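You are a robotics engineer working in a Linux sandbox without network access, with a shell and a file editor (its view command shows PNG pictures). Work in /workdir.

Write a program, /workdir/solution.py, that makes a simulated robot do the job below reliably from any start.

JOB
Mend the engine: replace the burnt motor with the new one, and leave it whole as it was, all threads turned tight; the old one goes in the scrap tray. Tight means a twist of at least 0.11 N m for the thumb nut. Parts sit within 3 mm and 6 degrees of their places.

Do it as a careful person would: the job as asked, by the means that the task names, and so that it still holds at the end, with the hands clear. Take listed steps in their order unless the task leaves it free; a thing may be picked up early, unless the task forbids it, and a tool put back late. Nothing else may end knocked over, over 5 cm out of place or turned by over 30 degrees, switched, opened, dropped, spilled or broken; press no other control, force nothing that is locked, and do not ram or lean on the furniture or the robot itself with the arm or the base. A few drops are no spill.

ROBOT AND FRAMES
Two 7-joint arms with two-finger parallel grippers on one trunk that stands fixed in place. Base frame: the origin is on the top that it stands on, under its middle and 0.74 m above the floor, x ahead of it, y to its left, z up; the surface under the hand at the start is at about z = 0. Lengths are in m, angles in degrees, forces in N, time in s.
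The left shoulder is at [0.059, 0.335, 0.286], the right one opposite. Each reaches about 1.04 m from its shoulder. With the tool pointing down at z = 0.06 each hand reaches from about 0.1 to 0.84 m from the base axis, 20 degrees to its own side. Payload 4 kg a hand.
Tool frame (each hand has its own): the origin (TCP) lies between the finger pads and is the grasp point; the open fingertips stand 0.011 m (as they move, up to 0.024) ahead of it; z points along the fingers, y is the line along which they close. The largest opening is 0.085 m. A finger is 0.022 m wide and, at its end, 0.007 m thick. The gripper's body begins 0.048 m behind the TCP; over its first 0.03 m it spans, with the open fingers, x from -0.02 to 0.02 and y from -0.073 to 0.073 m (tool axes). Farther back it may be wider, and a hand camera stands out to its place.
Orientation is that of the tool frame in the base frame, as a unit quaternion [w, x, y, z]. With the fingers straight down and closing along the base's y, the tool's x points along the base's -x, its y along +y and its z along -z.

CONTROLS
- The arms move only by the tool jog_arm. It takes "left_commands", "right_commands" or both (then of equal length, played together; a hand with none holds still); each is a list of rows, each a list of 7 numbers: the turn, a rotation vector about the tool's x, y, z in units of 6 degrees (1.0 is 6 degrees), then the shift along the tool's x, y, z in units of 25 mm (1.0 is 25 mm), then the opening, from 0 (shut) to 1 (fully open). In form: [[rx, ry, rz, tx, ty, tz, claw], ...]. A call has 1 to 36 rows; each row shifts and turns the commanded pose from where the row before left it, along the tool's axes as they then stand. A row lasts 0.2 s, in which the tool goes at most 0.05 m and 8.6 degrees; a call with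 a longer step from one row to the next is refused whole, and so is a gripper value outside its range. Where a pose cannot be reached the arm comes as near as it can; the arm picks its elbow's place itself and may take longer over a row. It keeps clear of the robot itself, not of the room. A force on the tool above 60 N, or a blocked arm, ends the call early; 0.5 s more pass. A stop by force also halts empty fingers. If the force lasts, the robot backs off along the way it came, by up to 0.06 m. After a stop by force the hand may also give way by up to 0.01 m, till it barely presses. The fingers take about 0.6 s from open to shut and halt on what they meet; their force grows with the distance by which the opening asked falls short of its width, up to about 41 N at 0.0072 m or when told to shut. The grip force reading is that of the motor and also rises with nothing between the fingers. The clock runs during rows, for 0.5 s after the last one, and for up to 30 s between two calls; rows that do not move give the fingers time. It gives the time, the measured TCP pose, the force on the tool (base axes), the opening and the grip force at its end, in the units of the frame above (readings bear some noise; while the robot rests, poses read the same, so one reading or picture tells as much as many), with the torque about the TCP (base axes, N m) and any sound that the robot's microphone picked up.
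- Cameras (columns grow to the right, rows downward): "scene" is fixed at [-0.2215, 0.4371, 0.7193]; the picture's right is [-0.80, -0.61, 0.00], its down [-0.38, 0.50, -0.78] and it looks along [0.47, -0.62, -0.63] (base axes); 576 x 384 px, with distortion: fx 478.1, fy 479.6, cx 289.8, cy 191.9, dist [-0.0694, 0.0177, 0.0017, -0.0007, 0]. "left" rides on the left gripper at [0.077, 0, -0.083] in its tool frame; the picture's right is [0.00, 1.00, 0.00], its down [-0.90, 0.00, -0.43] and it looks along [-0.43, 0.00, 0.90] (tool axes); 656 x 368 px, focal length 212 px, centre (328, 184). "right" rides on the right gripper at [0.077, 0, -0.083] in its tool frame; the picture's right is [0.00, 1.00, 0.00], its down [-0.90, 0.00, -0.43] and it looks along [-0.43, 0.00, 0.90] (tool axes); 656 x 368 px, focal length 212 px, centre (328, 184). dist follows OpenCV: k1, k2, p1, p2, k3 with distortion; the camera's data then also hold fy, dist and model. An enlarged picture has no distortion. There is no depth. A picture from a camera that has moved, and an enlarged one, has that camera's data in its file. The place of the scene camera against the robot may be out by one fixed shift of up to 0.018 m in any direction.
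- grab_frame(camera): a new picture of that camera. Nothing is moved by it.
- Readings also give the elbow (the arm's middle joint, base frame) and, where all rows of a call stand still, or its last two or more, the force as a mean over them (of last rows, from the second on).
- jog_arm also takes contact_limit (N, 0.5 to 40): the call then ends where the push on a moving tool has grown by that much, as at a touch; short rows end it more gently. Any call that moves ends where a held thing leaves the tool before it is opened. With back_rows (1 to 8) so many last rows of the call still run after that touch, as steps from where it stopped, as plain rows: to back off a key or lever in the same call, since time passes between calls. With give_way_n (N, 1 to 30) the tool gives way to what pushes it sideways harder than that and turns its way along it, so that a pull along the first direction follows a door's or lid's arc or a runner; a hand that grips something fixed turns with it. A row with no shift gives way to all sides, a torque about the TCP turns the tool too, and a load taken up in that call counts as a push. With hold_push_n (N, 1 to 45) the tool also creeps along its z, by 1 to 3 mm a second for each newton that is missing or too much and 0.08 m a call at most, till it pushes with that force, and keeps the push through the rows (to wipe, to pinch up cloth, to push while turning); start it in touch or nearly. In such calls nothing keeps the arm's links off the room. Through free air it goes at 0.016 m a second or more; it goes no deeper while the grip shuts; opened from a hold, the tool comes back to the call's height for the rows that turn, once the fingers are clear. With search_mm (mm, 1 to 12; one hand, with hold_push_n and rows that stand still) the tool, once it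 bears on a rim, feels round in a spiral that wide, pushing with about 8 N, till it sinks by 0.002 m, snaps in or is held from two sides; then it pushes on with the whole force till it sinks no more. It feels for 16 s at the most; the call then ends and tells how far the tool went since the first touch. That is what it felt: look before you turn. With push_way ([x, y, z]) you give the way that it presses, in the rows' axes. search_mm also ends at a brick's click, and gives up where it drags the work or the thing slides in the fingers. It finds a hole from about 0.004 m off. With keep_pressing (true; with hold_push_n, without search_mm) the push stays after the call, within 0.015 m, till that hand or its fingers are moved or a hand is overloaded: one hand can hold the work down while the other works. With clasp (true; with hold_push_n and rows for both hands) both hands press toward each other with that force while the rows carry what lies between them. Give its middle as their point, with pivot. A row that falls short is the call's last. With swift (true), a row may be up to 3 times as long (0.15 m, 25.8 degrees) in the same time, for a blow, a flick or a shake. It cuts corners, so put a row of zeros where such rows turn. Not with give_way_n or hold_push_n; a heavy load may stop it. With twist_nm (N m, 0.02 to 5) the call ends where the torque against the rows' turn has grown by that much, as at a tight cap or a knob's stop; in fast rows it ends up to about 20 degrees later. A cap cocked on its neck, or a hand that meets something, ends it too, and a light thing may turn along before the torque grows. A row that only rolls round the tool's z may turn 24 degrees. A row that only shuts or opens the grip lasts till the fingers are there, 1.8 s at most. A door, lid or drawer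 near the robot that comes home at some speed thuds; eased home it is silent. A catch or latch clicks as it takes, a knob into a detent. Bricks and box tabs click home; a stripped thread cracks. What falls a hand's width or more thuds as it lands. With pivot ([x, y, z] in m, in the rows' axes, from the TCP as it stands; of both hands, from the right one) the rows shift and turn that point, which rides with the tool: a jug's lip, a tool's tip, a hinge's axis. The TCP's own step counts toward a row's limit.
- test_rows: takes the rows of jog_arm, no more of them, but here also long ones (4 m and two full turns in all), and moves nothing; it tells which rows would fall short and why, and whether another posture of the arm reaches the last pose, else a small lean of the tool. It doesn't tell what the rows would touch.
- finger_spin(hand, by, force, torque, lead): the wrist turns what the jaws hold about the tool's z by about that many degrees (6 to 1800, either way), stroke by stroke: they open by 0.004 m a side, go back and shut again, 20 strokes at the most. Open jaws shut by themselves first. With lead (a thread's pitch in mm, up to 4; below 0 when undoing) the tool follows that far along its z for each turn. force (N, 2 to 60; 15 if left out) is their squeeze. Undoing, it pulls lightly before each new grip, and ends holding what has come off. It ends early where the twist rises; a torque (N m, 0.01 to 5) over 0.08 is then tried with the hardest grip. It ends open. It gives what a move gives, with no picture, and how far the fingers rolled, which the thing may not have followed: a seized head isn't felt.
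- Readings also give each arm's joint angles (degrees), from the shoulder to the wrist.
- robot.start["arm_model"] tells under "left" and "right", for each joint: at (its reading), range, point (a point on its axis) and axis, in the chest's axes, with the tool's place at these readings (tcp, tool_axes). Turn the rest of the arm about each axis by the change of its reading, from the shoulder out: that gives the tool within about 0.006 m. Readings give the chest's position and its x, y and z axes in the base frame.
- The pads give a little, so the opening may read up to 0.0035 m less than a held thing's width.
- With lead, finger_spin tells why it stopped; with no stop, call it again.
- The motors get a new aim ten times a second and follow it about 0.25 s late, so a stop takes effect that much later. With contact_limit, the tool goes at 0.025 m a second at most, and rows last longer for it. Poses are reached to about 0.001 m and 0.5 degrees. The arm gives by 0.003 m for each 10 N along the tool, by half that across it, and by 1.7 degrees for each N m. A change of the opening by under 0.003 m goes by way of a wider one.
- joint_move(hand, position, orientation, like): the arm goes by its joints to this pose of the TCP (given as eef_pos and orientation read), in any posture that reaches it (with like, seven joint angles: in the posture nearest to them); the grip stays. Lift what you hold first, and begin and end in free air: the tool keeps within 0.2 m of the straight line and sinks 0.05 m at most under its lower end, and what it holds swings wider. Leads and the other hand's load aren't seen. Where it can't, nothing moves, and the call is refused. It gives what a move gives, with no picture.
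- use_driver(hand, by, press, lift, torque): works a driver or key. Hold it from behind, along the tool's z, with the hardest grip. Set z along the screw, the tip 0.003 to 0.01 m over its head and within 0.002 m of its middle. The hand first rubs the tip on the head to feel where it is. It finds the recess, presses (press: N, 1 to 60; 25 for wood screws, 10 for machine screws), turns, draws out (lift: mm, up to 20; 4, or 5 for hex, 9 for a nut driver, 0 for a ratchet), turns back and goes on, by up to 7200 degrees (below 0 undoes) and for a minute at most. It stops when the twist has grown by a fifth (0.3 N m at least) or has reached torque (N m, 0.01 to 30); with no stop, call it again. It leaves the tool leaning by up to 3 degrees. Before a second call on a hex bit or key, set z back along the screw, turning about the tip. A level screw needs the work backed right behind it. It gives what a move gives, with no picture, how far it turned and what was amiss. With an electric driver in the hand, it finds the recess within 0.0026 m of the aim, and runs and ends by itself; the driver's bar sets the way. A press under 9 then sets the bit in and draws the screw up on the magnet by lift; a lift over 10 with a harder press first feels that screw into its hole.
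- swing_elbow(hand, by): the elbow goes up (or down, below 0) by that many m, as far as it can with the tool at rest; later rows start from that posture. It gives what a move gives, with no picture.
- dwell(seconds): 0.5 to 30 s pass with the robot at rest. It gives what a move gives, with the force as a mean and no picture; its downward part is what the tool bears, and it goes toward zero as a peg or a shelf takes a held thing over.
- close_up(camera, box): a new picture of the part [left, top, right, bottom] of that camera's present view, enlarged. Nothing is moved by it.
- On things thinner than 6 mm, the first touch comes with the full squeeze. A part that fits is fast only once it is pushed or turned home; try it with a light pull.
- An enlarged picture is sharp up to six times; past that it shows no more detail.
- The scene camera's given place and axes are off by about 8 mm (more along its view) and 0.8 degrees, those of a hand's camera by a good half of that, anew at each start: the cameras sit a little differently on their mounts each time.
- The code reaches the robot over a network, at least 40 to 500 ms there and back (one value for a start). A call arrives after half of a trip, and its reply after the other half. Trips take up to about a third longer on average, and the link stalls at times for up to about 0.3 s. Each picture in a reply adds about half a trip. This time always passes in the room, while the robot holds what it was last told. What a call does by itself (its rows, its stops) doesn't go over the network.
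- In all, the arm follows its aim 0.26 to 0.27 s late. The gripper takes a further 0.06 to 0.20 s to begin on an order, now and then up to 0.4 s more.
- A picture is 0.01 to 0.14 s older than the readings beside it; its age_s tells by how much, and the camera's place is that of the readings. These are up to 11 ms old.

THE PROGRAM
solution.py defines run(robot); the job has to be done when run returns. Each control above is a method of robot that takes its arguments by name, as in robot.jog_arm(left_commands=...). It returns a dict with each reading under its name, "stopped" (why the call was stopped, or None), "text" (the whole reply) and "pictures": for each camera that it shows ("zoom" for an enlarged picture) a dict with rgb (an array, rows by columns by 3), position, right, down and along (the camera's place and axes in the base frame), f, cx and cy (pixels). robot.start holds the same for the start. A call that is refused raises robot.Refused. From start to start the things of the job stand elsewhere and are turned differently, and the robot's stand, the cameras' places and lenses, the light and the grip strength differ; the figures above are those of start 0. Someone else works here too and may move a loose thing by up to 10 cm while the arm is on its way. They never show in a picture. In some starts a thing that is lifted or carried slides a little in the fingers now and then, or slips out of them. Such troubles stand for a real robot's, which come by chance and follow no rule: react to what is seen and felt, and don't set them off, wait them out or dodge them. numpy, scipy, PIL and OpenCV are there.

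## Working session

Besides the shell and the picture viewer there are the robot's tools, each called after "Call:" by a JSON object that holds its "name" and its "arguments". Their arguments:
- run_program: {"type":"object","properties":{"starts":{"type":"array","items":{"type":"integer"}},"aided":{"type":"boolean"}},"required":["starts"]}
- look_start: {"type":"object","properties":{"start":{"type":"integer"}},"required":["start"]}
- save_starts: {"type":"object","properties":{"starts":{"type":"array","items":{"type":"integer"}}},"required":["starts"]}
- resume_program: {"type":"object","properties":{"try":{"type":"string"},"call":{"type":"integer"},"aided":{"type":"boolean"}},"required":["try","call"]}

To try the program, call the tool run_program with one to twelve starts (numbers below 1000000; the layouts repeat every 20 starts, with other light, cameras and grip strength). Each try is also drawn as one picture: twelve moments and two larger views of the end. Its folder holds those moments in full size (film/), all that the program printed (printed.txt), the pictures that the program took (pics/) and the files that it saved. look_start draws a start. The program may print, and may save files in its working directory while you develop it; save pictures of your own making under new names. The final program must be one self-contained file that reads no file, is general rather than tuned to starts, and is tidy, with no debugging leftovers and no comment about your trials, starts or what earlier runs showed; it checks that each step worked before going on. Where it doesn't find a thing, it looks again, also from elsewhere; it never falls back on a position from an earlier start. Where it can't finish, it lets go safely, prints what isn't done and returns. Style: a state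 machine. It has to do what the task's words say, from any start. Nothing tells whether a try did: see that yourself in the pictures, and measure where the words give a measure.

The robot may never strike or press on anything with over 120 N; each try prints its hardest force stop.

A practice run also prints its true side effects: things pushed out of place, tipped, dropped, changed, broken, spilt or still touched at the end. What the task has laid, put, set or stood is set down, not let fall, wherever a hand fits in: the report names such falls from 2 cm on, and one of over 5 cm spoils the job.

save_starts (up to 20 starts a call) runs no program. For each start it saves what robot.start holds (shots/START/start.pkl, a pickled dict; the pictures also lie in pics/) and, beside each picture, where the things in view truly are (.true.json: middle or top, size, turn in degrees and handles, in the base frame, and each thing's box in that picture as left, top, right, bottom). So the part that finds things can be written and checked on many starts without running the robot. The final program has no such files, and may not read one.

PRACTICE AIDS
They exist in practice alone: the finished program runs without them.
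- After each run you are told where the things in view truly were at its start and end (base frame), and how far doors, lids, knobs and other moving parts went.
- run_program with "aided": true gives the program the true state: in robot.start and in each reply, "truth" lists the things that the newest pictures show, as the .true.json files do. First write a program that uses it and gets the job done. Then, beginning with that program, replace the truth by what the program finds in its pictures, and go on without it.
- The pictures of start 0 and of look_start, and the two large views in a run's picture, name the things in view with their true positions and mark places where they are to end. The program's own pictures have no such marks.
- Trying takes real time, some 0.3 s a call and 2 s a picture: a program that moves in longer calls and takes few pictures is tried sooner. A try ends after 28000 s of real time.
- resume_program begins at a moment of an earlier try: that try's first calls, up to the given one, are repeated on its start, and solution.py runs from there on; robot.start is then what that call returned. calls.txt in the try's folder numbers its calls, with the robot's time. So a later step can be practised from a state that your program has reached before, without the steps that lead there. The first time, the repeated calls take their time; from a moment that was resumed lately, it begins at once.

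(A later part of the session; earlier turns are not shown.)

```bash
cd /workdir && cat src/f_bench.py
```

```text
# ------------------------------------------------------------------- bench

CLEAR = 0.012          # gap kept from everything while travelling
CRUISE = 0.045         # height at which a load is carried where nothing is in the way
SPREAD = 0.016         # how much wider than a part the fingers open
NARROW = 0.007         # the same where there is little room
FLAT = (4, 4, 0.3, 0.3, 0.3, 4)
FREE = (4, 4, 4, 8, 8, 8)
UPRIGHT, ON_SIDE, OVERTURNED = [(0, 0, 0)], [(90, 0, 0), (-90, 0, 0)], [(180, 0, 0)]
ON_END, TIPPING = [(0, -90, 0), (0, 90, 0)], [(0, -76, 0), (0, 76, 0)]

# The line along which the fingers close, the width there, its middle, and how far
# the fingertips go past that middle; in the part's frame and in mm.
Grip = namedtuple('Grip', 'axis width middle overlap')
# The tool's pose in the part's frame, the width between the fingers, and whether
# the part can be fitted from this hold.
Hold = namedtuple('Hold', 'tool width ready')
Rest = namedtuple('Rest', 'pose steps')


class Thing:
    """Something on the bench.  Its pose is None while that is not known.

    rests are the ways in which it can lie, grouped by the number of times that it then
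    has to be turned over to stand upright.
    """

    def __init__(self, name, shape, colours='', rests=(UPRIGHT,), pose=None):
        self.name, self.shape, self.colours = name, shape, colours.split()
        self.rests = [Rest(self.grounded(twist([0, 0, 0, *rotation])), steps)
                      for steps, group in enumerate(rests) for rotation in group]
        self.pose, self.last = pose, None

    def grounded(self, pose):
        """The pose moved so that the thing lies on the level zero, over the origin."""
        x, y, _ = carry(pose, self.shape.centre)
        return shift(-x, -y, -self.shape.lowest(pose)) @ pose

    def middle(self, pose=None):
        return carry(self.pose if pose is None else pose, self.shape.centre)

    def rest_near(self, pose):
        return max(self.rests, key=lambda rest: rest.pose[2, :3] @ pose[2, :3])

    def likely_rests(self):
        """The ways in which it may be found; on its end only if it was so before."""
        return [rest for rest in self.rests if abs(rest.pose[2, 0]) < 0.5 or rest is self.rest_near(self.last)]

    def settled(self, pose, level):
        """The pose on a level that is nearest to a pose and in which the thing lies still."""
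        rest = self.rest_near(pose).pose
        return shift(*self.middle(pose)[:2], level, heading(pose @ inverse(rest))) @ rest

    def lose(self):
        if self.pose is not None:
            self.pose, self.last = None, self.pose


class Part(Thing):
    """A part of the engine.

    level is its place in the stack and home its pose in the engine's frame; spot is where
    it is laid aside if there is room, in the service board's frame.
    """

    def __init__(self, name, shape, colours, level, home, spot, grips, rests, reversible=False):
        super().__init__(name, shape, colours, rests)
        self.level, self.home, self.spot, self.grips = level, home, (*spot, 0), grips
        self.reversible = reversible
        self.fallen = False

    def can_fit_from(self, grip):
        return grip is self.grips[0]

    def setting(self, tool):
        """How the part is set down most nearly upright from a hold.

        Gives a cost, the rest that it comes to, and its pose as the fingers open.
        """
        ways = []
        for rest in self.rests:
            hand = rest.pose @ tool
            pitch = np.degrees(np.arctan2(hand[2, 0], -hand[2, 2]))
            excess = pitch - np.clip(pitch, -35 if hand[2, 3] < 0.055 else -52, 52)
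            cost = 90 * rest.steps + abs(excess) + 9 * max(abs(excess) - 15, 0) + 900 * max(abs(hand[2, 1]) - 0.2, 0)
            ways.append((cost, rest, -excess * hand[:3, 1]))
        cost, rest, tipping = min(ways, key=lambda way: way[0])
        return cost, rest, self.grounded(frame(axes=turn(tipping)) @ rest.pose)

    def holds(self, pose):
        """The ways to hold the part as it lies, with their costs, the most useful first."""
        ways = []
        for grip in self.grips:
            axis, middle = np.array(grip.axis, float), np.array(grip.middle) / 1000
            top = UP if abs(axis[2]) < 0.5 else np.array([1.0, 0, 0])
            backs = Rotation.from_rotvec(np.radians(np.arange(0, 360, 5))[:, None] * axis).apply(top)
            for back, side in product(backs[backs @ pose[2, :3] > 0.62], (-1, 1)):
                axes = np.c_[np.cross(back, side * axis), side * axis, -back]
                ready = self.can_fit_from(grip) and back[2] > 0.999
                cost = 0 if ready else 100 + self.setting(frame(middle, axes))[0]
                cost += 20 * (1 - back @ pose[2, :3]) + 300 * abs(middle - self.shape.centre)[0] + (side > 0)
                ways.append((cost, grip, frame(middle, axes), ready))
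        for cost, grip, tool, ready in sorted(ways, key=lambda way: way[0]):
            width, slant = grip.width / 1000, (pose @ tool)[2, 0]
            offsets = [0, 5, -5] + [7 * np.sign(slant), 9 * np.sign(slant)] * bool(abs(slant) > 0.4)
            for along, overlap in product(offsets, [*np.arange(grip.overlap, 2.5, -2)[:4], 2]):
                yield cost, Hold(tool @ shift(along / 1000, 0, overlap / 1000 - fingertip(width)), width, ready)


class Nut(Part):
    TURNS = 6.1

    def __init__(self, name, x, spot):
        grips = [Grip(turn((0, 0, yaw))[1], 22, (0, 0, 11), 9) for yaw in range(0, 180, 30)]
        on_rim = [turn((0, 0, yaw))[0] * 90 for yaw in range(0, 360, 30)]
        super().__init__(name, NUT, 'brass', 5, shift(x / 1000, 0, 0.106), spot,
                         grips + [Grip(UP, 16, (0, 0, 8), 7)], (UPRIGHT, on_rim, OVERTURNED))
        self.turns, self.tight = self.TURNS, False

    def likely_rests(self):
        return [*self.rests[:2], self.rests[-1]]

    def can_fit_from(self, grip):
        return grip is not self.grips[-1]


def bar_grips(width, z, overlap):
    return [Grip((0, 1, 0), width, (x, 0, z), overlap) for x in (0, 22, -22, 42, -42)]


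class Bench:
    """What stands where, and where there is room for the hand."""

    def __init__(self, hand):
        self.hand = hand
        across, along = (0, 1, 0), (1, 0, 0)
        motor_grips = [Grip(across, 24, (0, 0, 15), 7), Grip(along, 64, (-1, 0, 15), 6),
                       Grip(UP, 26, (0, 0, 13), 7)]
        self.burnt = Part('burnt motor', BURNT_MOTOR, 'dark', 0, shift(z=0.043), (-0.48, 0.15), motor_grips,
                          [UPRIGHT + ON_SIDE + OVERTURNED])
        self.motor = Part('new motor', NEW_MOTOR, 'blue brass', 0, shift(z=0.043), (-0.48, 0.15), motor_grips,
                          (UPRIGHT, ON_SIDE, OVERTURNED))
        self.nuts = [Nut('front nut', STUD, (-0.36, 0.29)), Nut('rear nut', -STUD, (-0.36, 0.24))]
        self.body = Part('body', BODY, 'blue', 4, shift(z=0.043), (-0.455, 0.435),
                         [Grip(across, 42, (-31, 0, 50), 12.4), Grip(across, 42, (-31, 0, 13), 12.4),
                          Grip(UP, 63, (-31, 17, 31.5), 12), Grip(UP, 63, (-31, -17, 31.5), 12)],
                         (UPRIGHT, ON_END[:1], ON_SIDE + OVERTURNED))
        self.stack = [
            self.motor,
            Part('clamp', CLAMP, 'orange', 1, shift(z=0.059), (-0.46, 0.23),
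                 [*bar_grips(24, 12.5, 5.5), Grip(UP, 5, (0, 0, 12.5), 4),
                  Grip(across, 24, (47, 0, 4), 4), Grip(across, 24, (-47, 0, 4), 4)],
                 (UPRIGHT, ON_END, ON_SIDE + OVERTURNED), reversible=True),
            Part('ballast block', BALLAST, 'grey', 2, shift(z=0.074), (-0.46, 0.283),
                 [*bar_grips(34, 6, 4), Grip(UP, 12, (0, 0, 6), 4)],
                 (UPRIGHT, ON_END, ON_SIDE[:1]), reversible=True),
            Part('circuit board', CIRCUIT, 'green', 3, shift(z=0.086), (-0.46, 0.34),
                 bar_grips(30, 8, 6), (UPRIGHT, TIPPING, OVERTURNED), reversible=True),
            self.body, *self.nuts[::-1]]
        self.chassis = Thing('chassis', CHASSIS, 'dark')
        self.tray = Thing('scrap tray', TRAY, 'red')
        self.board = Thing('service board', SERVICE_BOARD)
        self.leaflet = Thing('leaflet', LEAFLET)
        self.wall = Thing('wall', WALL)
        self.robot = Thing('robot', ROBOT_FOOT, pose=np.eye(4))
        self.things = [self.robot, self.wall, self.leaflet, self.board, self.tray, self.chassis,
                       self.burnt, *self.stack]
        self.held, self.hold = None, None
        self.spare_room = None
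        self.glimpses = []     # shapes and poses at which a lost thing may be

    def others(self, *left_out):
        return [(thing.shape, thing.pose) for thing in self.things
                if thing.pose is not None and thing is not self.held and thing not in left_out]

    def floor(self, places, *left_out):
        """The height of what a thing would lie on at each place."""
        bearers = self.others(self.leaflet, self.wall, self.robot, *left_out)
        return np.max([np.zeros(len(places)), *(shape.top(pose, places) for shape, pose in bearers)], 0)

    def home(self, part):
        return self.chassis.pose @ part.home

    def at_home(self, part):
        if part.pose is None or part is self.held:
            return False
        step = inverse(self.home(part)) @ part.pose
        angle = tilt(step) / 2 if part in self.nuts else np.linalg.norm(turn_of(step[:3, :3]))
        return np.hypot(*step[:2, 3]) < 0.0024 and abs(step[2, 3]) < 0.0017 and angle < 4

    def on_engine(self, part):
        if part.pose is None or part is self.held:
            return False
        x, y, z = carry(inverse(self.chassis.pose), part.middle())
        return -0.14 < x < 0.08 and abs(y) < 0.035 and z > 0.04

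    def in_tray(self, part):
        if part.pose is None or self.tray.pose is None or part is self.held:
            return False
        x, y, z = carry(inverse(self.tray.pose), part.middle())
        return abs(x) < 0.033 and abs(y) < 0.042 and z < 0.022

    def in_place(self, part):
        """Whether a part has been put where it is to end."""
        if part in self.nuts:
            return part.tight
        return not part.fallen and (self.in_tray(part) if part is self.burnt else self.at_home(part))

    def astray(self, part):
        """Whether a part lies overturned, or has fallen to where it may hide or hinder another."""
        if part.pose is None or part is self.held:
            return False
        return part.rest_near(part.pose).steps > 0 or part.fallen and not (
            self.bare(part, part.pose) and gap_between(part.shape, part.pose, self.others(part)) > 0.015)

    def laid(self, part, pose):
        return part.settled(pose, self.floor(part.middle(pose)[None], part)[0])

    def move_engine(self, pose):
        for part in (self.burnt, *self.stack):
            if self.on_engine(part):
                part.pose = pose @ inverse(self.chassis.pose) @ part.pose
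        self.chassis.pose = pose

    @staticmethod
    def gap(shapes, others):
        return min(min(gap_between(shape, pose, others), shape.lowest(pose)) for shape, pose in shapes)

    def hand_room(self, tool, opening, others):
        return self.gap([(gripper(opening), tool), (CAMERA_HOUSINGS, tool)], others)

    def zones(self):
        """Spaces that the hand keeps out of where it can: the body may have come down askew on the studs."""
        zones = [(LEAFLET_ZONE, self.leaflet.pose), *self.glimpses]
        return zones + [(ENGINE_ZONE, self.chassis.pose)] * (self.body.pose is None)

    def room(self, tool, others):
        """The gap round the hand, with its load, at a pose."""
        least = self.hand_room(tool, max(self.hand.opening, self.hand.width), others)
        if self.held:
            least = min(least, self.gap([(self.held.shape, tool @ inverse(self.hold.tool))], others))
        return least

    def ways(self, goal):
        """Ways to a tool pose, as lists of poses; the shortest first, and with a load the lowest."""
        start, direct = self.hand.pose, self.hand.course([goal])
        halfway = direct[len(direct) // 2][:3, :3]

        def ends(level):
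            return [[raised(end, level - end[2, 3])] if level > end[2, 3] + 0.005 else [] for end in (start, goal)]

        def cost(poses):
            places = np.array([pose[:3, 3] for pose in (start, *poses)])
            heights = (places[1:, 2] + places[:-1, 2]) / 2
            return np.linalg.norm(np.diff(places, axis=0), axis=1) @ (1 + 8 * heights * bool(self.held))

        ways, highest = [[goal]], max(start[2, 3], goal[2, 3])
        levels = [highest] + [z for z in (0.14, 0.2, 0.27, 0.38) if z > highest]
        if self.held:
            cruise = CRUISE + max(end[2, 3] - self.held.shape.lowest(end @ inverse(self.hold.tool))
                                  for end in (start, goal))
            first, last = ends(cruise)
            ways += [[*first, raised(pose, cruise - pose[2, 3]), *last, goal] for pose in direct[1:-1:2]]
            levels.append(cruise)
        for level in levels:
            first, last = ends(level)
            ways.append([*first, *last, goal])
            for gate in product((0.2, 0.28, 0.36), (0.1, 0.25, 0.38, 0.5)):
                middle = frame((*gate, level), halfway)
                ways += [[middle, goal]] + [[*first, middle, *last, goal]] * bool(first or last)
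        return sorted(ways, key=cost)

    def routes(self, goal):
        """Those ways to a tool pose that are clear."""
        groups = [self.others(), *([zone] for zone in self.zones())]
        margins = [min(CLEAR, self.room(self.hand.pose, group), self.room(goal, group)) - 0.002 for group in groups]
        for poses in self.ways(goal):
            course = self.hand.course(poses, 0.02)
            if all(self.hand.in_range(pose) for pose in course[2:]) and \
                    all(self.room(pose, group) >= margin for pose in course[3::6] + course
                        for group, margin in zip(groups, margins)):
                yield poses

    @staticmethod
    def hover(tool):
        """The pose from which the hand looks at a part and goes in."""
        return tool @ shift(z=-np.clip(0.135 - tool[2, 3], 0.045, 0.085))

    def usable(self, tool, opening, others, margin):
        """Whether the hand can come to a pose and go away from it."""
        hover = self.hover(tool)
        return self.hand.handy(tool) and self.hand.in_range(hover) and all(
            self.hand_room(tool + (hover - tool) * share, opening, others) >= margin
            for share in (0, 0.25, 0.5, 0.75, 1))

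    def free_holds(self, part, pose, dearest=np.inf, spread=SPREAD, margin=0.0012, without=None):
        """The holds for which there is room, the most useful first."""
        others = self.others(part, without)
        for cost, hold in part.holds(pose):
            if cost > dearest:
                return
            tool = pose @ hold.tool
            if self.usable(tool, hold.width + spread, others + [(part.shape, pose)], margin) and \
                    self.hand_room(tool, hold.width, others) >= margin - 0.002 and \
                    self.hand_room(part.setting(hold.tool)[2] @ hold.tool, hold.width, []) >= -0.001:
                yield hold

    def neighbour_in_the_way(self, part):
        """A loose part that keeps the fingers from a part; or None."""
        loose = [other for other in (self.burnt, *self.stack)
                 if other is not part and other.pose is not None and not self.at_home(other)
                 and np.linalg.norm(other.middle() - part.middle()) < 0.22]
        return next((other for other in loose if any(self.free_holds(part, part.pose, without=other))
                     and any(self.free_holds(other, other.pose, spread=NARROW))), None)

    def drags(self, part):
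        """Where the shut fingers can press on a part, and the shift that brings it into the open."""
        others, middle = self.others(part), part.middle()
        top = (*middle[:2], part.shape.top(part.pose, middle[None])[0] + fingertip(0))
        lifted = raised(part.pose, 0.002)
        wedged = min(gap_between(part.shape, lifted, others), 0) - 0.0005
        for distance, way in product((0.03, 0.05, 0.07), range(0, 360, 45)):
            step = turn((0, 0, heading(self.board.pose) + way))[:, 0] * distance
            stages = [shift(*step * share) for share in (0.1, 0.3, 0.6, 1)]
            end = self.laid(part, stages[-1] @ part.pose)
            if all(gap_between(part.shape, stage @ lifted, others) >= wedged for stage in stages) and \
                    gap_between(part.shape, raised(end, 0.002), others) >= 0 and any(self.free_holds(part, end)):
                for yaw in range(0, 360, 45):
                    tool = pointing(top, heading(self.board.pose) + yaw)
                    if all(self.usable(stage @ tool, 0, others, 0.002) for stage in (np.eye(4), *stages)):
                        yield tool, step

    def bare(self, part, pose):
        """Whether the table looked bare where the part would lie."""
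        picture = self.spare_room
        points = carry(pose, part.shape.points[::3]) * (1, 1, 0)
        pixels = picture.project(points + 0.015 * unit(points - points.mean(0)))
        slopes = picture.sample(picture.slopes(1.4), pixels)
        return (picture.shows(pixels) & (picture.sample(picture.likeness('grey'), pixels) > 0.5)
                & (slopes[:, 0] + slopes[:, 2] < 0.1)).all()

    def can_let_go(self, pose, others):
        tool, opening = pose @ self.hold.tool, self.hold.width + SPREAD
        return self.usable(tool, opening, others, min(0.0012, self.hand_room(tool, opening, []) - 0.0005))

    def free_places(self):
        """Poses on the table at which the held part can be let go; first those where it is well taken up."""
        part, others = self.held, self.others()
        _, rest, lying = part.setting(self.hold.tool)
        spot, awkward = carry(self.board.pose, part.spot) * (1, 1, 0), []
        places = sorted(disc(spot, 0.2, 0.015), key=lambda place: np.linalg.norm(place - spot))
        for place, yaw in product(places, (0, 180, 90, -90)):
            site = shift(*place, yaw=heading(self.board.pose) + yaw)
            pose = site @ rest.pose
            if self.bare(part, pose) and gap_between(part.shape, pose, others) >= 0.02 and \
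                    self.can_let_go(site @ lying, others):
                if any(self.free_holds(part, pose, 99 + max(90 * rest.steps - 40, 0))):
                    yield site @ lying
                else:
                    awkward.append(site @ lying)
            if len(awkward) > 80:
                break
        yield from awkward

    def tray_places(self):
        """Poses in the scrap tray at which the held part can be let go."""
        lying, others = self.held.setting(self.hold.tool)[2], self.others()
        poses = [self.tray.pose @ shift(0, 0, 0.004, yaw) @ lying for yaw in (0, 180, 90, -90)]
        return [pose for pose in poses if self.can_let_go(pose, others)]
```

```bash
cd /workdir && cat src/g_sight.py
```

```text
# ----------------------------------------------------------------- looking

class Worker:
    """The left hand at the bench: it travels, looks and measures."""

    def __init__(self, robot):
        self.hand = Hand(robot, 'left')
        self.bench = Bench(self.hand)
        self.lens = Picture(robot.grab_frame(camera='left')['pictures']['left'])
        self.camera = inverse(self.hand.pose) @ self.lens.given
        self.mount = np.eye(4)
        self.searches = []     # places that were searched in vain, and from where
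        self.shunned = []      # tool poses on the way to which the hand was stopped

    def back_off(self):
        """Rises till the hand and its load stand clear of everything."""
        heights = np.arange(0, 0.15, 0.005)
        rooms = []
        for height in heights:
            rooms.append(min(self.bench.room(raised(self.hand.pose, height), self.bench.others()), CLEAR))
            if rooms[-1] == CLEAR:
                break
        if np.argmax(rooms):
            goal = raised(self.hand.pose, heights[np.argmax(rooms)])
            stopped = self.hand.go(goal, step=0.005, contact_limit=7)
            if stopped:
                raise Trouble(f'the hand did not rise ({stopped})')

    def withdraw(self):
        self.hand.go(self.bench.hover(self.hand.pose), step=0.005, contact_limit=7)

    def route(self, goal, *further):
        """A clear way to a pose that the arm can follow, and go on from; or None."""
        routes = islice(self.bench.routes(goal), 8)
        return next((poses for poses in routes if self.hand.can_reach(*poses, *further)), None)

    def travel(self, goal, width=None):
        self.back_off()
        if width is not None:
            self.hand.width = min(width, WIDEST)
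        route = self.route(goal)
        if route is None and self.hand.contorted():
            self.straighten_arm()
            route = self.route(goal)
        if route is None:
            raise Trouble('there is no clear way for the hand')
        self.hand.reach(*route)

    def straighten_arm(self):
        if self.hand.contorted():
            self.back_off()
            route = self.route(self.hand.untwisting_pose())
            if route:
                self.hand.reach(*route)
                with suppress(Trouble):
                    self.hand.untwist()

    def first_in_reach(self, choices, tool_for):
        """The first of the choices whose tool pose the hand can come to; or None."""
        tried = []
        for choice in choices:
            tool = tool_for(choice)
            if count_near(tool, self.shunned, 0.004) < 2 and not count_near(tool, tried, 0.02):
                if self.route(self.bench.hover(tool), tool):
                    return choice
                tried.append(tool)
                if len(tried) > 15:
                    break
        return None

    def look(self, points, margin=0.015):
        """A picture of the part of the view that holds the points."""
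        self.lens.pose = self.hand.pose @ self.camera @ self.mount
        size, pixels = self.lens.size, self.lens.project(points)
        margin *= self.lens.pixels_per_metre(points.mean(0))
        low, high = np.clip([pixels.min(0) - margin, pixels.max(0) + margin], 0, size)
        span = size * np.clip(((high - low) / size).max(), 0.2, 1)
        corner = np.clip((low + high - span) / 2, 0, size - span)
        reply = self.hand.call('close_up', camera='left', box=[round(v) for v in (*corner, *corner + span)])
        return Picture(reply['pictures']['zoom'], self.mount, [(gripper(self.hand.opening), self.hand.pose)])

    def look_at(self, thing, margin=0.015):
        return self.look(carry(thing.pose, thing.shape.points), margin)

    def viewpoint(self, point, heights, eyes=()):
        """The nearest tool pose from which a point is seen, and not as from any of the eyes."""
        bench, hand = self.bench, self.hand
        self.back_off()
        others, choices = bench.others(), []
        top = np.r_[point[:2], max(point[2], bench.floor(point[None])[0] + 0.005)]
        for yaw, height, ahead, aside in product(range(0, 360, 45), heights, (0, -0.04, 0.04), (0.05, -0.05)):
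            tool = shift(*point, yaw=heading(bench.board.pose) + yaw) @ pointing((ahead, aside, height), 0)
            swing = abs(stance(tool, hand.bearing(tool))[3] - hand.yaw)
            cost = apart(tool, hand.pose)[0] + 0.001 * swing + 3 * height + 2 * abs(ahead) + 0.05 * (yaw % 180 > 0)
            choices.append((cost, tool))
        for _, tool in sorted(choices, key=lambda choice: choice[0]):
            eye = carry(tool, self.camera[:3, 3])
            if hand.handy(tool) and \
                    all(unit(eye - point) @ unit(other - point) < 0.91 for other in eyes) and \
                    not any(shape.hides(pose, top[None], eye)[0] for shape, pose in others) and \
                    bench.hand_room(tool, WIDEST, others + bench.zones()) >= CLEAR and self.route(tool):
                return tool
        return None

    def two_views(self, points, margin=0.015):
        middle, pictures = (points.min(0) + points.max(0)) / 2, []
        for _ in range(2):
            tool = self.viewpoint(middle, (0.11, 0.15, 0.2, 0.26), [picture.eye for picture in pictures])
            if tool is None:
                raise NoView('there is no place to look from')
            self.travel(tool, WIDEST)
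            pictures.append(self.look(points, margin))
        return pictures

    def fits(self, thing, guesses, pictures, freedom, **options):
        """The best matches of a thing to the pictures, as (mark, pose) pairs."""
        for picture in pictures:
            picture.blockers = picture.own_blockers + self.bench.others(thing)
        return best_of(thing.shape, guesses, pictures, freedom, **options) or [(0.0, None)]

    def confirm(self, thing, pictures, freedom=FLAT, radius=0.018):
        """Measures a thing close to where it is taken to be; tells whether it is there."""
        guesses = [thing.pose[None], around(thing.pose, radius, 0 if thing.shape is NUT else 4)]
        mark, pose = self.fits(thing, guesses, pictures, freedom, keep=2)[0]
        if mark >= SURE:
            self.place(thing, pose)
        return mark >= SURE

    def place(self, thing, pose):
        if thing is self.bench.chassis:
            self.bench.move_engine(pose)
        else:
            thing.pose = pose

    def locate(self, thing, places, pictures, freedom, blur, leeway):
        """Matches of a thing that lies at one of the places or sits on the studs, the best first.

        leeway is how deep a match may cut into other things.
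        """
        bench = self.bench
        places = np.c_[places[:, :2], bench.floor(places, thing)]
        yaws = np.arange(0, 360, np.clip(np.degrees(0.0045 / thing.shape.radius), 3, 12))
        guesses = [lattice(places, yaws, rest.pose) for rest in thing.likely_rests()]
        found = [(mark, pose) for mark, pose in self.fits(thing, guesses, pictures, freedom, blur=blur, keep=4)
                 if mark and gap_between(thing.shape, pose, bench.others(thing)) > -leeway]
        for part in (bench.burnt, *bench.stack):
            seat = part.middle(bench.home(part))
            if part.shape is thing.shape and np.linalg.norm((places - seat)[:, :2], axis=1).min() < 0.04:
                found += self.fits(thing, self.perches(part), pictures, FREE, blur=blur, keep=2)
        return sorted(found, key=lambda pair: -pair[0])

    def perches(self, part):
        """Poses of a part over its seat: hanging on the studs, or come down askew on them."""
        home = self.bench.home(part)
        lifts = np.arange(0, STUD_TIP + 0.003 - home[2, 3], 0.003)
        guesses = [np.array([raised(home, lift) for lift in lifts])]
        if part in self.bench.stack[1:-2]:
            offsets = list(product(np.arange(-6, 7) * 0.005, np.arange(-2, 3) * 0.005, lifts[::2]))
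            places, yaws = carry(home, part.shape.centre + offsets), heading(home) + np.arange(-12, 13, 3)
            guesses += [lattice(places, yaws, twist([0, 0, 0, 0, pitch, 0]) @ shift(*-part.shape.centre))
                        for pitch in range(-24, 25, 6)]
        return guesses

    def sightings(self, thing, picture, centre, radius):
        """Poses at which a picture seems to show a thing, the most likely first."""
        places = disc(centre, radius, 0.004)
        places[:, 2] = self.bench.floor(places, thing) + 0.012
        picture.blockers = picture.own_blockers + self.bench.others(thing)
        places = places[picture.clear(places)]
        likeness = np.max([picture.likeness(colour) for colour in thing.colours], 0)
        tinted = places[picture.sample(likeness, picture.project(places)) > 0.4]
        if not len(tinted):
            return []
        places = places[cKDTree(tinted[:, :2]).query(places[:, :2])[0] < 0.022]
        return [pose for mark, pose in self.locate(thing, places, [picture], FLAT, 0.003, 0.0125) if mark >= LIKELY]

    def inspect(self, thing, pose):
        """Takes a close look at a sighting from two sides; gives a mark and a pose."""
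        pictures = self.two_views(carry(pose, thing.shape.points), 0.025)
        found = self.locate(thing, disc(thing.middle(pose), 0.015, 0.003), pictures, FREE, 0.002, 0.008)
        if not found or found[0][0] < SURE:
            return 0.0, None
        mark, pose = found[0]
        if getattr(thing, 'reversible', False):
            pose = min(pose, pose @ shift(yaw=180), key=lambda way: apart(way, thing.last)[1])
        return mark, self.levelled(thing, pose, pictures)

    def levelled(self, thing, pose, pictures):
        """The pose laid flat on what is under it, if the pictures agree with that."""
        least = match(thing.shape, pose, pictures) - 0.1
        for level in np.unique(self.bench.floor(carry(pose, thing.shape.points), thing).round(4)):
            flat = thing.settled(pose, level)
            if abs(thing.middle(flat)[2] - thing.middle(pose)[2]) < 0.0025 and apart(pose, flat)[1] < 9:
                flat = refine(thing.shape, flat, pictures, FLAT, 0.001)
                if match(thing.shape, flat, pictures) > least:
                    return flat
        return pose

    def search(self, thing):
        """Searches round the place where a thing was last, and then all over the bench."""
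        last = thing.middle(thing.last)
        lookouts = carry(self.bench.board.pose,
                         [(-0.15, 0, 0), (0, 0.1, 0), (0.1, 0, 0), (-0.35, 0.15, 0), (-0.43, 0.35, 0)])
        checked, best = [], (0.0, None)
        self.bench.glimpses = [(thing.shape, thing.last)]
        for centre in [last * (1, 1, 0), *sorted(lookouts, key=lambda place: np.linalg.norm(place - last))]:
            eyes = [eye for place, eye in self.searches if np.linalg.norm(place - centre) < 0.05]
            tool = self.viewpoint(centre, (0.24, 0.3, 0.36), eyes)
            if tool is None:
                continue
            self.travel(tool, WIDEST)
            picture = self.look(disc(centre, 0.15, 0.03))
            self.searches.append((centre, picture.eye))
            sightings = self.sightings(thing, picture, centre, 0.2)[:5]
            self.bench.glimpses += [(thing.shape, pose) for pose in sightings]
            for pose in sightings:
                if best[0] < CERTAIN and all(np.linalg.norm(thing.middle(pose) - place) > 0.015 for place in checked):
                    checked.append(thing.middle(pose))
                    with suppress(NoView):
                        best = max(best, self.inspect(thing, pose), key=lambda pair: pair[0])
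            if best[0] > (SURE + CERTAIN) / 2:
                break
        if best[0] < SURE:
            raise Trouble(f'the {thing.name} is not to be seen')
        thing.pose, self.bench.glimpses = best[1], []
        self.searches.clear()

    def check_hold(self):
        """Measures how the held part sits in the fingers; tells whether it has stayed put."""
        part, hold, hand = self.bench.held, self.bench.hold, self.hand
        part.pose = hand.pose @ inverse(hold.tool)
        pictures = [self.look_at(part, 0.012)]
        pads = hand.pose @ shift(z=0.014)
        taken = inverse(pads) @ part.pose

        def slide(pose):
            step = inverse(pads) @ pose @ inverse(taken)
            return np.linalg.norm(step[:3, 3]), np.linalg.norm(turn_of(step[:3, :3]))

        slides = np.array([shift(x, 0, z) for x in np.arange(-0.012, 0.013, 0.002)
                           for z in np.arange(-0.004, 0.015, 0.002)])
        guesses = [pads @ slides @ twist([0, 0, 0, 0, pitch, 0]) @ taken
                   for pitch in (0, -5, 5, -10, 10, -17, 17, -25, 25, -35, 35)]
        same = self.fits(part, [part.pose[None]], pictures, (0.7, 0.1, 0.1, 0.1, 0.2, 0.1), blur=0.001, pivot=pads)[0]
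        moved = self.fits(part, [part.pose[None], *guesses], pictures, (3, 0.4, 3, 0.5, 5, 0.7), keep=1, pivot=pads)
        moved = [(mark - 0.03 - np.dot(slide(pose), (5, 0.002)), pose) for mark, pose in moved if mark >= SURE]
        mark, pose = max([same, *moved], key=lambda pair: pair[0])
        distance, angle = slide(pose)
        part.pose = pose
        self.bench.hold = hold._replace(tool=inverse(pose) @ hand.pose, ready=hold.ready and mark >= LIKELY and angle < 10)
        return distance < 0.002 and angle < 2
```

```bash
cd /workdir && cat src/h_job.py
```

```text
# ----------------------------------------------------------- state machine

TIGHT = 0.18           # N m, with a margin over what the job asks for
STROKE = 340           # how far the wrist turns a nut before it takes a new grip
MOST_VISITS = 14       # to one state, for one part


class State(Enum):
    SURVEY = auto()
    PLAN = auto()
    FIND = auto()
    MEASURE = auto()
    UNSCREW = auto()
    PICK = auto()
    MAKE_ROOM = auto()
    LAY_ASIDE = auto()
    SCRAP = auto()
    FIT = auto()
    SCREW_DOWN = auto()
    TIGHTEN = auto()
    CHECK = auto()
    RECOVER = auto()
    GIVE_UP = auto()
    DONE = auto()


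class Job(Worker):
    """Each state has a method of its name, which gives the next state."""

    def __init__(self, robot):
        super().__init__(robot)
        self.idle_hand = Hand(robot, 'right')
        self.part = None
        self.surveyed = False
        self.engine_measured = True
        self.visits = Counter()

    def run(self):
        state = State.SURVEY
        while state is not State.DONE:
            state = self.step(state)

    def step(self, state):
        self.visits[state, self.part] += 1
        if self.visits[state, self.part] > MOST_VISITS and state not in (State.PLAN, State.GIVE_UP):
            state = State.GIVE_UP
        try:
            return getattr(self, state.name.lower())()
        except Trouble as trouble:
            print(f'{state.name}{", " + self.part.name if self.part else ""}: {trouble}')
            return State.RECOVER

    def survey(self):
        """Clears the right hand away, finds the things and learns how the camera sits."""
        bench, hand = self.bench, self.hand
        for arm, goal in ((self.idle_hand, pointing((0.38, -0.5, 0.38), 90)), (hand, self.overview_pose())):
            arm.reach(raised(arm.pose, max(0.38 - arm.pose[2, 3], 0)), goal)
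        self.mount = np.eye(4)
        overview = self.look(disc((0.3, 0, 0), 0.3, 0.1))
        engine = self.sight_engine(overview)
        views = []
        for place, yaw in (((0, 0.05, 0.18), -90), ((-0.05, 0.05, 0.28), 0), ((0, -0.04, 0.18), 90),
                           ((-0.05, -0.02, 0.17), 0), ((-0.02, 0, 0.27), -90)):
            hand.reach(engine @ pointing(place, yaw))
            picture = self.look(carry(engine, NUT_TOPS), 0.035)
            views.append((picture, sight_nuts(picture, engine)))
        self.mount, bench.chassis.pose = calibrate([view for view in views if view[1] is not None], engine)
        for part in (bench.burnt, *bench.stack[1:]):
            part.pose = bench.home(part)
        overview.pose = overview.given @ self.mount
        self.sight_leaflet(overview, bench.chassis.pose)
        bench.board.pose = bench.chassis.pose
        if not self.confirm(bench.board, [overview], radius=0.06):
            raise Trouble('the service board is not to be seen')
        bench.wall.pose = bench.board.pose
        bench.motor.last = bench.board.pose @ shift(-0.18)
        bench.tray.pose = bench.board.pose @ shift(0.149, 0, 0.009)
        if not self.confirm(bench.tray, [overview]):
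            bench.tray.lose()
        self.travel(bench.board.pose @ pointing((-0.46, 0.27, 0.26), 0))
        bench.spare_room = self.look(disc(carry(bench.board.pose, (-0.45, 0.3, 0)), 0.21, 0.03))
        self.surveyed = True
        return State.PLAN

    def overview_pose(self):
        """A high pose to look over the bench from; another one at each visit."""
        x, y = ((0.25, 0.03), (0.23, -0.08), (0.27, 0.12))[(self.visits[State.SURVEY, None] - 1) % 3]
        return pointing((x, y, 0.36), 180)

    @staticmethod
    def sight_engine(picture):
        places = disc((0.2, 0, 0.106), 0.25, 0.005)
        blue = picture.sample(picture.likeness('blue'), picture.project(places)) > 0.5
        guesses = lattice(places[blue] * (1, 1, 0), range(0, 360, 4))
        found = best_of(ENGINE, [guesses], [picture], (5, 5, 5, 1, 1, 4), 0.003, 4)
        if not found or found[0][0] < SURE:
            raise Trouble('the engine is not to be seen')
        return shift(*found[0][1][:2, 3], 0, heading(found[0][1]))

    def sight_leaflet(self, picture, engine):
        guesses = lattice(disc((0.45, 0, 0), 0.17, 0.008), range(-126, -53, 2))
        corners = (inverse(engine) @ guesses @ np.array([[-0.21, -0.096, 0, 1], [0.21, -0.096, 0, 1]]).T)[:, 1]
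        found = best_of(LEAFLET, [guesses[corners.mean(1) > 0.1]], [picture], (10, 10, 1, 0.3, 0.3, 3), 0.006, 12)
        if not found or found[0][0] < LIKELY:
            raise Trouble('the leaflet is not to be seen')
        self.bench.leaflet.pose = found[0][1]
        self.confirm(self.bench.leaflet, [picture])

    def unfinished(self):
        """The parts that have yet to go to their final places, in their order."""
        return [part for part in (self.bench.burnt, *self.bench.stack) if not self.bench.in_place(part)]

    def plan(self):
        bench = self.bench
        if not self.surveyed:
            return State.SURVEY
        lost = [thing for thing in bench.things if thing.pose is None]
        if lost:
            self.part = bench.held or lost[-1]
            return State.LAY_ASIDE if bench.held else State.FIND
        due = next(iter(self.unfinished()), None)
        covers = [part for part in bench.stack if due and bench.on_engine(part) and part.level > due.level
                  and (due is not bench.burnt or bench.on_engine(due))]
        stray = next(filter(bench.astray, bench.stack), None)
        self.part = bench.held or stray or max(covers[::-1], key=lambda part: part.level, default=due)
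        if bench.held:
            if bench.held is bench.burnt:
                return State.SCRAP
            return State.FIT if bench.held is due and bench.hold.ready and not covers else State.LAY_ASIDE
        if self.part is None:
            return State.CHECK
        if self.part in bench.nuts and self.part.turns > 0:
            return State.UNSCREW if covers else State.SCREW_DOWN
        if self.part is due and due is not bench.burnt and not self.engine_measured:
            return State.MEASURE
        return State.PICK

    def find(self):
        self.search(self.part)
        return State.PLAN

    def measure(self):
        """Measures the chassis, and the part that has just been put on it."""
        bench, part = self.bench, self.part
        span = carry(bench.chassis.pose, list(product((-0.062, 0.062), (-0.025, 0.025), (0.043, 0.122))))
        pictures = self.two_views(span, 0.005)
        if not self.confirm(bench.chassis, pictures, (2, 2, 0.2, 0.1, 0.1, 2), 0.009):
            raise Trouble('the chassis is not where it was')
        self.engine_measured = True
        if bench.on_engine(part) and not self.confirm(part, pictures, (3, 3, 3, 2, 3, 4), 0.009):
            part.lose()
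        return State.PLAN

    def come_over(self, part, tool, opening):
        """Brings the hand in front of a part and looks whether it is still there."""
        self.travel(self.bench.hover(tool), opening)
        if not self.confirm(part, [self.look_at(part)]):
            part.lose()
            raise Trouble('it is not where it was')

    def pick(self):
        self.straighten_arm()
        return self.take(SPREAD, 0.0012) or self.take(NARROW, 0.0005) or State.MAKE_ROOM

    def take(self, spread, margin):
        """Picks the part up with the fingers spread so far; gives None if there is no room for that."""
        bench, hand, part = self.bench, self.hand, self.part
        before = part.pose
        hold = self.first_in_reach(bench.free_holds(part, before, spread=spread, margin=margin),
                                   lambda hold: before @ hold.tool)
        if hold is None:
            return None
        self.come_over(part, before @ hold.tool, hold.width + spread)
        if apart(before, part.pose)[0] > 0.005:
            return State.PLAN
        tool = part.pose @ hold.tool
        if hand.go(tool, step=0.005, contact_limit=6):
            self.shunned.append(tool)
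            part.lose()
            raise Trouble('the fingers met something on the way in')
        hand.settle(tool, 0.001)
        hand.grip(0)
        if abs(hand.opening + 0.001 - hold.width) > 0.0035:
            hand.grip(hold.width + spread)
            self.shunned.append(tool)
            part.lose()
            raise Trouble('the fingers did not close on it')
        x, _, z = (inverse(tool) @ hand.pose)[:3, 3]
        self.engine_measured &= not bench.on_engine(part)
        bench.held, bench.hold, part.fallen = part, hold._replace(tool=hold.tool @ shift(x, 0, z)), False
        self.back_off()
        self.check_grip()
        return State.PLAN

    def make_room(self):
        """Takes away what lies beside a part, or else drags the part into the open."""
        bench, hand, part = self.bench, self.hand, self.part
        neighbour = bench.neighbour_in_the_way(part)
        if neighbour:
            self.part = neighbour
            return State.PICK
        drag = None
        if self.visits[State.MAKE_ROOM, part] % 3 and not bench.on_engine(part):
            drag = self.first_in_reach(bench.drags(part), lambda drag: drag[0])
        if drag is None:
            if self.take(NARROW, -0.004):
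                return State.PLAN
            part.fallen = False
            part.lose()
            raise Trouble('there is no way to take hold of it')
        tool, step = drag
        self.come_over(part, tool, 0)
        if hand.go(raised(tool, -0.008), step=0.003, contact_limit=4):
            hand.go(shift(*step) @ hand.pose, step=0.002, hold_push_n=6)
            part.pose = shift(*step) @ part.pose
        self.withdraw()
        part.lose()
        return State.PLAN

    def check_grip(self):
        if self.hand.opening < 0.5 * self.bench.hold.width:
            raise Trouble('it has slipped out of the fingers')

    def bring(self, pose):
        """Carries the held part to a pose; tells whether it still sits as it did."""
        self.travel(pose @ self.bench.hold.tool)
        self.check_grip()
        return self.check_hold()

    def let_go(self):
        bench, hand = self.bench, self.hand
        bench.held.pose = hand.pose @ inverse(bench.hold.tool)
        hand.grip(hand.opening + SPREAD)
        bench.held = None

    def set_down(self, places):
        """Sets the held part down at the first of the places that the arm can reach."""
        bench, hand, part = self.bench, self.hand, self.part
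        pose = self.first_in_reach(places, lambda pose: pose @ bench.hold.tool)
        if pose is None:
            self.straighten_arm()
            raise Trouble('there is no place to set it down')
        if not self.bring(raised(pose, 0.035)):
            return State.PLAN
        tool = pose @ bench.hold.tool
        touched = hand.go(raised(tool, 0.006), step=0.005, contact_limit=5) or \
            hand.go(raised(tool, -0.012), step=0.002, contact_limit=4)
        self.check_grip()
        if not touched or hand.pose[2, 3] > tool[2, 3] + 0.008:
            self.shunned.append(tool)
            raise Trouble('it did not come down on what was to bear it')
        self.let_go()
        part.pose = bench.laid(part, part.pose)
        self.withdraw()
        if not self.confirm(part, [self.look_at(part)]):
            part.lose()
        return State.PLAN

    def lay_aside(self):
        return self.set_down(self.bench.free_places())

    def scrap(self):
        bench = self.bench
        places = bench.tray_places()
        if not places:
            return State.LAY_ASIDE
        self.travel(raised(places[0], 0.08) @ bench.hold.tool)
        self.check_grip()
        if not self.confirm(bench.tray, [self.look_at(bench.tray)]):
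            bench.tray.lose()
            raise Trouble('the scrap tray is not where it was')
        return self.set_down(bench.tray_places())

    def fit(self):
        """Lowers the held part over the studs, or into the motor's seat."""
        bench, hand, part = self.bench, self.hand, self.part
        seat, play = bench.home(part), 0.001
        if part in bench.nuts:
            wound_up = hand.bearing(seat @ bench.hold.tool) + STROKE / 2
            seat = raised(seat, Nut.TURNS * PITCH) @ shift(yaw=wound_up - heading(seat @ bench.hold.tool))
            play = 0.0017
        above = raised(seat, STUD_TIP + 0.014 - seat[2, 3])
        if not self.bring(above):
            return State.PLAN
        self.engine_measured = False
        tool = seat @ bench.hold.tool
        start = raised(tool, 0.008) if part is bench.motor else raised(above, -0.009) @ bench.hold.tool
        if not hand.go(start, step=0.005, contact_limit=5):
            hand.settle(start)
        if not self.lower(tool[2, 3], play):
            bench.hold = bench.hold._replace(ready=self.visits[State.FIT, part] % 2 == 1)
            raise Trouble('it does not go down to its seat')
        if part in bench.nuts:
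            bench.held, part.pose, part.turns = None, seat, 0.0
            part.turns += hand.roll(STROKE, 15, PITCH, twist_nm=0.08, hold_push_n=3) / 360 + 0.01
            return State.SCREW_DOWN
        self.let_go()
        return State.MEASURE

    def lower(self, height, play):
        """Lowers the load to a height, feeling for the way where it catches."""
        hand = self.hand
        for _ in range(4):
            hand.go(raised(hand.pose, height - 0.004 - hand.pose[2, 3]), step=0.003, contact_limit=5)
            caught = hand.pose[2, 3]
            if caught > height + play:
                hand.feel_in()
            self.check_grip()
            if hand.pose[2, 3] < height + (2 * play if caught - hand.pose[2, 3] < 0.0005 else play):
                return True
        return False

    def over_nut(self, nut, wind):
        """The tool pose for turning a nut on its stud, with the wrist wound by an angle."""
        lift = max(Nut.TURNS - nut.turns, 0) * PITCH
        place = (*nut.pose[:2, 3], nut.home[2, 3] + lift + 0.002 + fingertip(0.022))
        return pointing(place, self.hand.bearing(pointing(place, 0)) + wind)

    def take_nut(self, nut, wind):
        """Takes a new grip on a nut that is on its stud."""
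        hand = self.hand
        if apart(hand.pose, self.over_nut(nut, wind))[0] > 0.008:
            self.come_over(nut, self.over_nut(nut, wind), 0.022 + SPREAD)
            if hand.go(self.over_nut(nut, wind), step=0.005, contact_limit=6):
                raise Trouble('the fingers met something on the way in')
        else:
            hand.grip(0.031)
            hand.roll(hand.yaw - hand.bearing(hand.pose) - wind, 22)
        hand.settle(self.over_nut(nut, wind), 0.001)
        hand.grip(0.015)
        if not 0.0185 < hand.opening < 0.025:
            hand.grip(0.038)
            nut.lose()
            nut.turns = 0.0
            raise Trouble('the fingers did not close on it')

    def unscrew(self):
        bench, hand, nut = self.bench, self.hand, self.part
        self.engine_measured = nut.tight = False
        for _ in range(12):
            self.take_nut(nut, -STROKE / 2)
            turns = nut.turns - hand.roll(-STROKE, 20, PITCH) / 360
            nut.turns = max(turns, 0.01)
            if turns < -0.2:
                hand.grip(0)
                gripped = hand.pose
                if not hand.go(raised(gripped, 0.008), step=0.0012, contact_limit=3.5):
                    foot = nut.home[2, 3] + Nut.TURNS * PITCH
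                    nut.pose, nut.turns = shift(*gripped[:2, 3], foot, heading(gripped)), 0.0
                    bench.held, bench.hold = nut, Hold(inverse(nut.pose) @ gripped, 0.022, True)
                    self.back_off()
                    self.check_grip()
                    return State.PLAN
        raise Trouble('it does not come off')

    def screw_down(self):
        hand, nut = self.hand, self.part
        stops = 0
        while nut.turns < Nut.TURNS + 3:
            self.take_nut(nut, STROKE / 2)
            press = {'hold_push_n': 3} if nut.turns < 1.5 else {}
            angle = hand.roll(STROKE, 15, PITCH, twist_nm=0.08, **press)
            nut.turns += angle / 360
            if angle < STROKE - 10:
                stops += 1
                if nut.turns > Nut.TURNS - 0.4:
                    return State.TIGHTEN
                if stops > 3:
                    print(f'The {nut.name} binds before it is down.')
                    return State.UNSCREW
        print(f'The {nut.name} does not come down.')
        nut.turns = 0.01
        return State.UNSCREW

    def tighten(self):
        nut = self.part
        nut.turns = Nut.TURNS
        self.take_nut(nut, 60)
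        if not any(self.hand.tighten(TIGHT) for _ in range(3)):
            raise Trouble('it does not get tight')
        self.hand.grip(0.038)
        nut.pose, nut.tight = self.bench.home(nut), True
        return State.MEASURE

    def check(self):
        """Looks over the finished engine and the tray, and takes the hand away."""
        bench = self.bench
        for things in ((bench.body, *bench.nuts), (bench.tray, bench.burnt)):
            pictures = self.two_views(np.vstack([carry(thing.pose, thing.shape.points) for thing in things]), 0.005)
            for thing in things:
                if not self.confirm(thing, pictures):
                    thing.lose()
                    raise Trouble(f'the {thing.name} is not where it was')
        if self.unfinished():
            return State.PLAN
        self.travel(raised(self.hand.pose, max(0.3 - self.hand.pose[2, 3], 0)))
        print('The engine is mended, both nuts are tight and the burnt motor is in the scrap tray.')
        return State.DONE

    def recover(self):
        """Finds out whether the part is still held, and gets the hand clear."""
        bench, hand = self.bench, self.hand
        hand.grip(hand.width)
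        if bench.held and hand.opening < 0.5 * bench.hold.width:
            bench.held.pose = hand.pose @ inverse(bench.hold.tool)
            bench.held.lose()
            bench.held.fallen, bench.held, self.engine_measured = True, None, False
        elif not bench.held and hand.width < hand.opening - 0.002:
            hand.grip(hand.opening + SPREAD)
        if not bench.held and self.surveyed:
            self.withdraw()
        self.back_off()
        return State.PLAN

    def give_up(self):
        """Sets down what is held, takes the hand away and tells what is left to do."""
        bench, hand = self.bench, self.hand
        for action in (self.lay_aside, self.lay_aside, self.put_straight_down):
            try:
                if bench.held:
                    action()
            except Trouble as trouble:
                print(trouble)
        try:
            hand.grip(hand.opening + SPREAD)
            hand.go(raised(hand.pose, max(0.25 - hand.pose[2, 3], 0)), step=0.005, contact_limit=7)
        except Trouble as trouble:
            print(trouble)
        if not self.surveyed:
            print('Not done: nothing has been changed.')
            return State.DONE
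        for part in self.unfinished():
            print(f'Not done: the {part.name} is not known to be {"scrapped" if part is bench.burnt else "fitted"}.')
        return State.DONE

    def put_straight_down(self):
        self.hand.go(raised(self.hand.pose, -self.hand.pose[2, 3]), step=0.004, contact_limit=5)
        self.let_go()


def run(robot):
    Job(robot).run()
```

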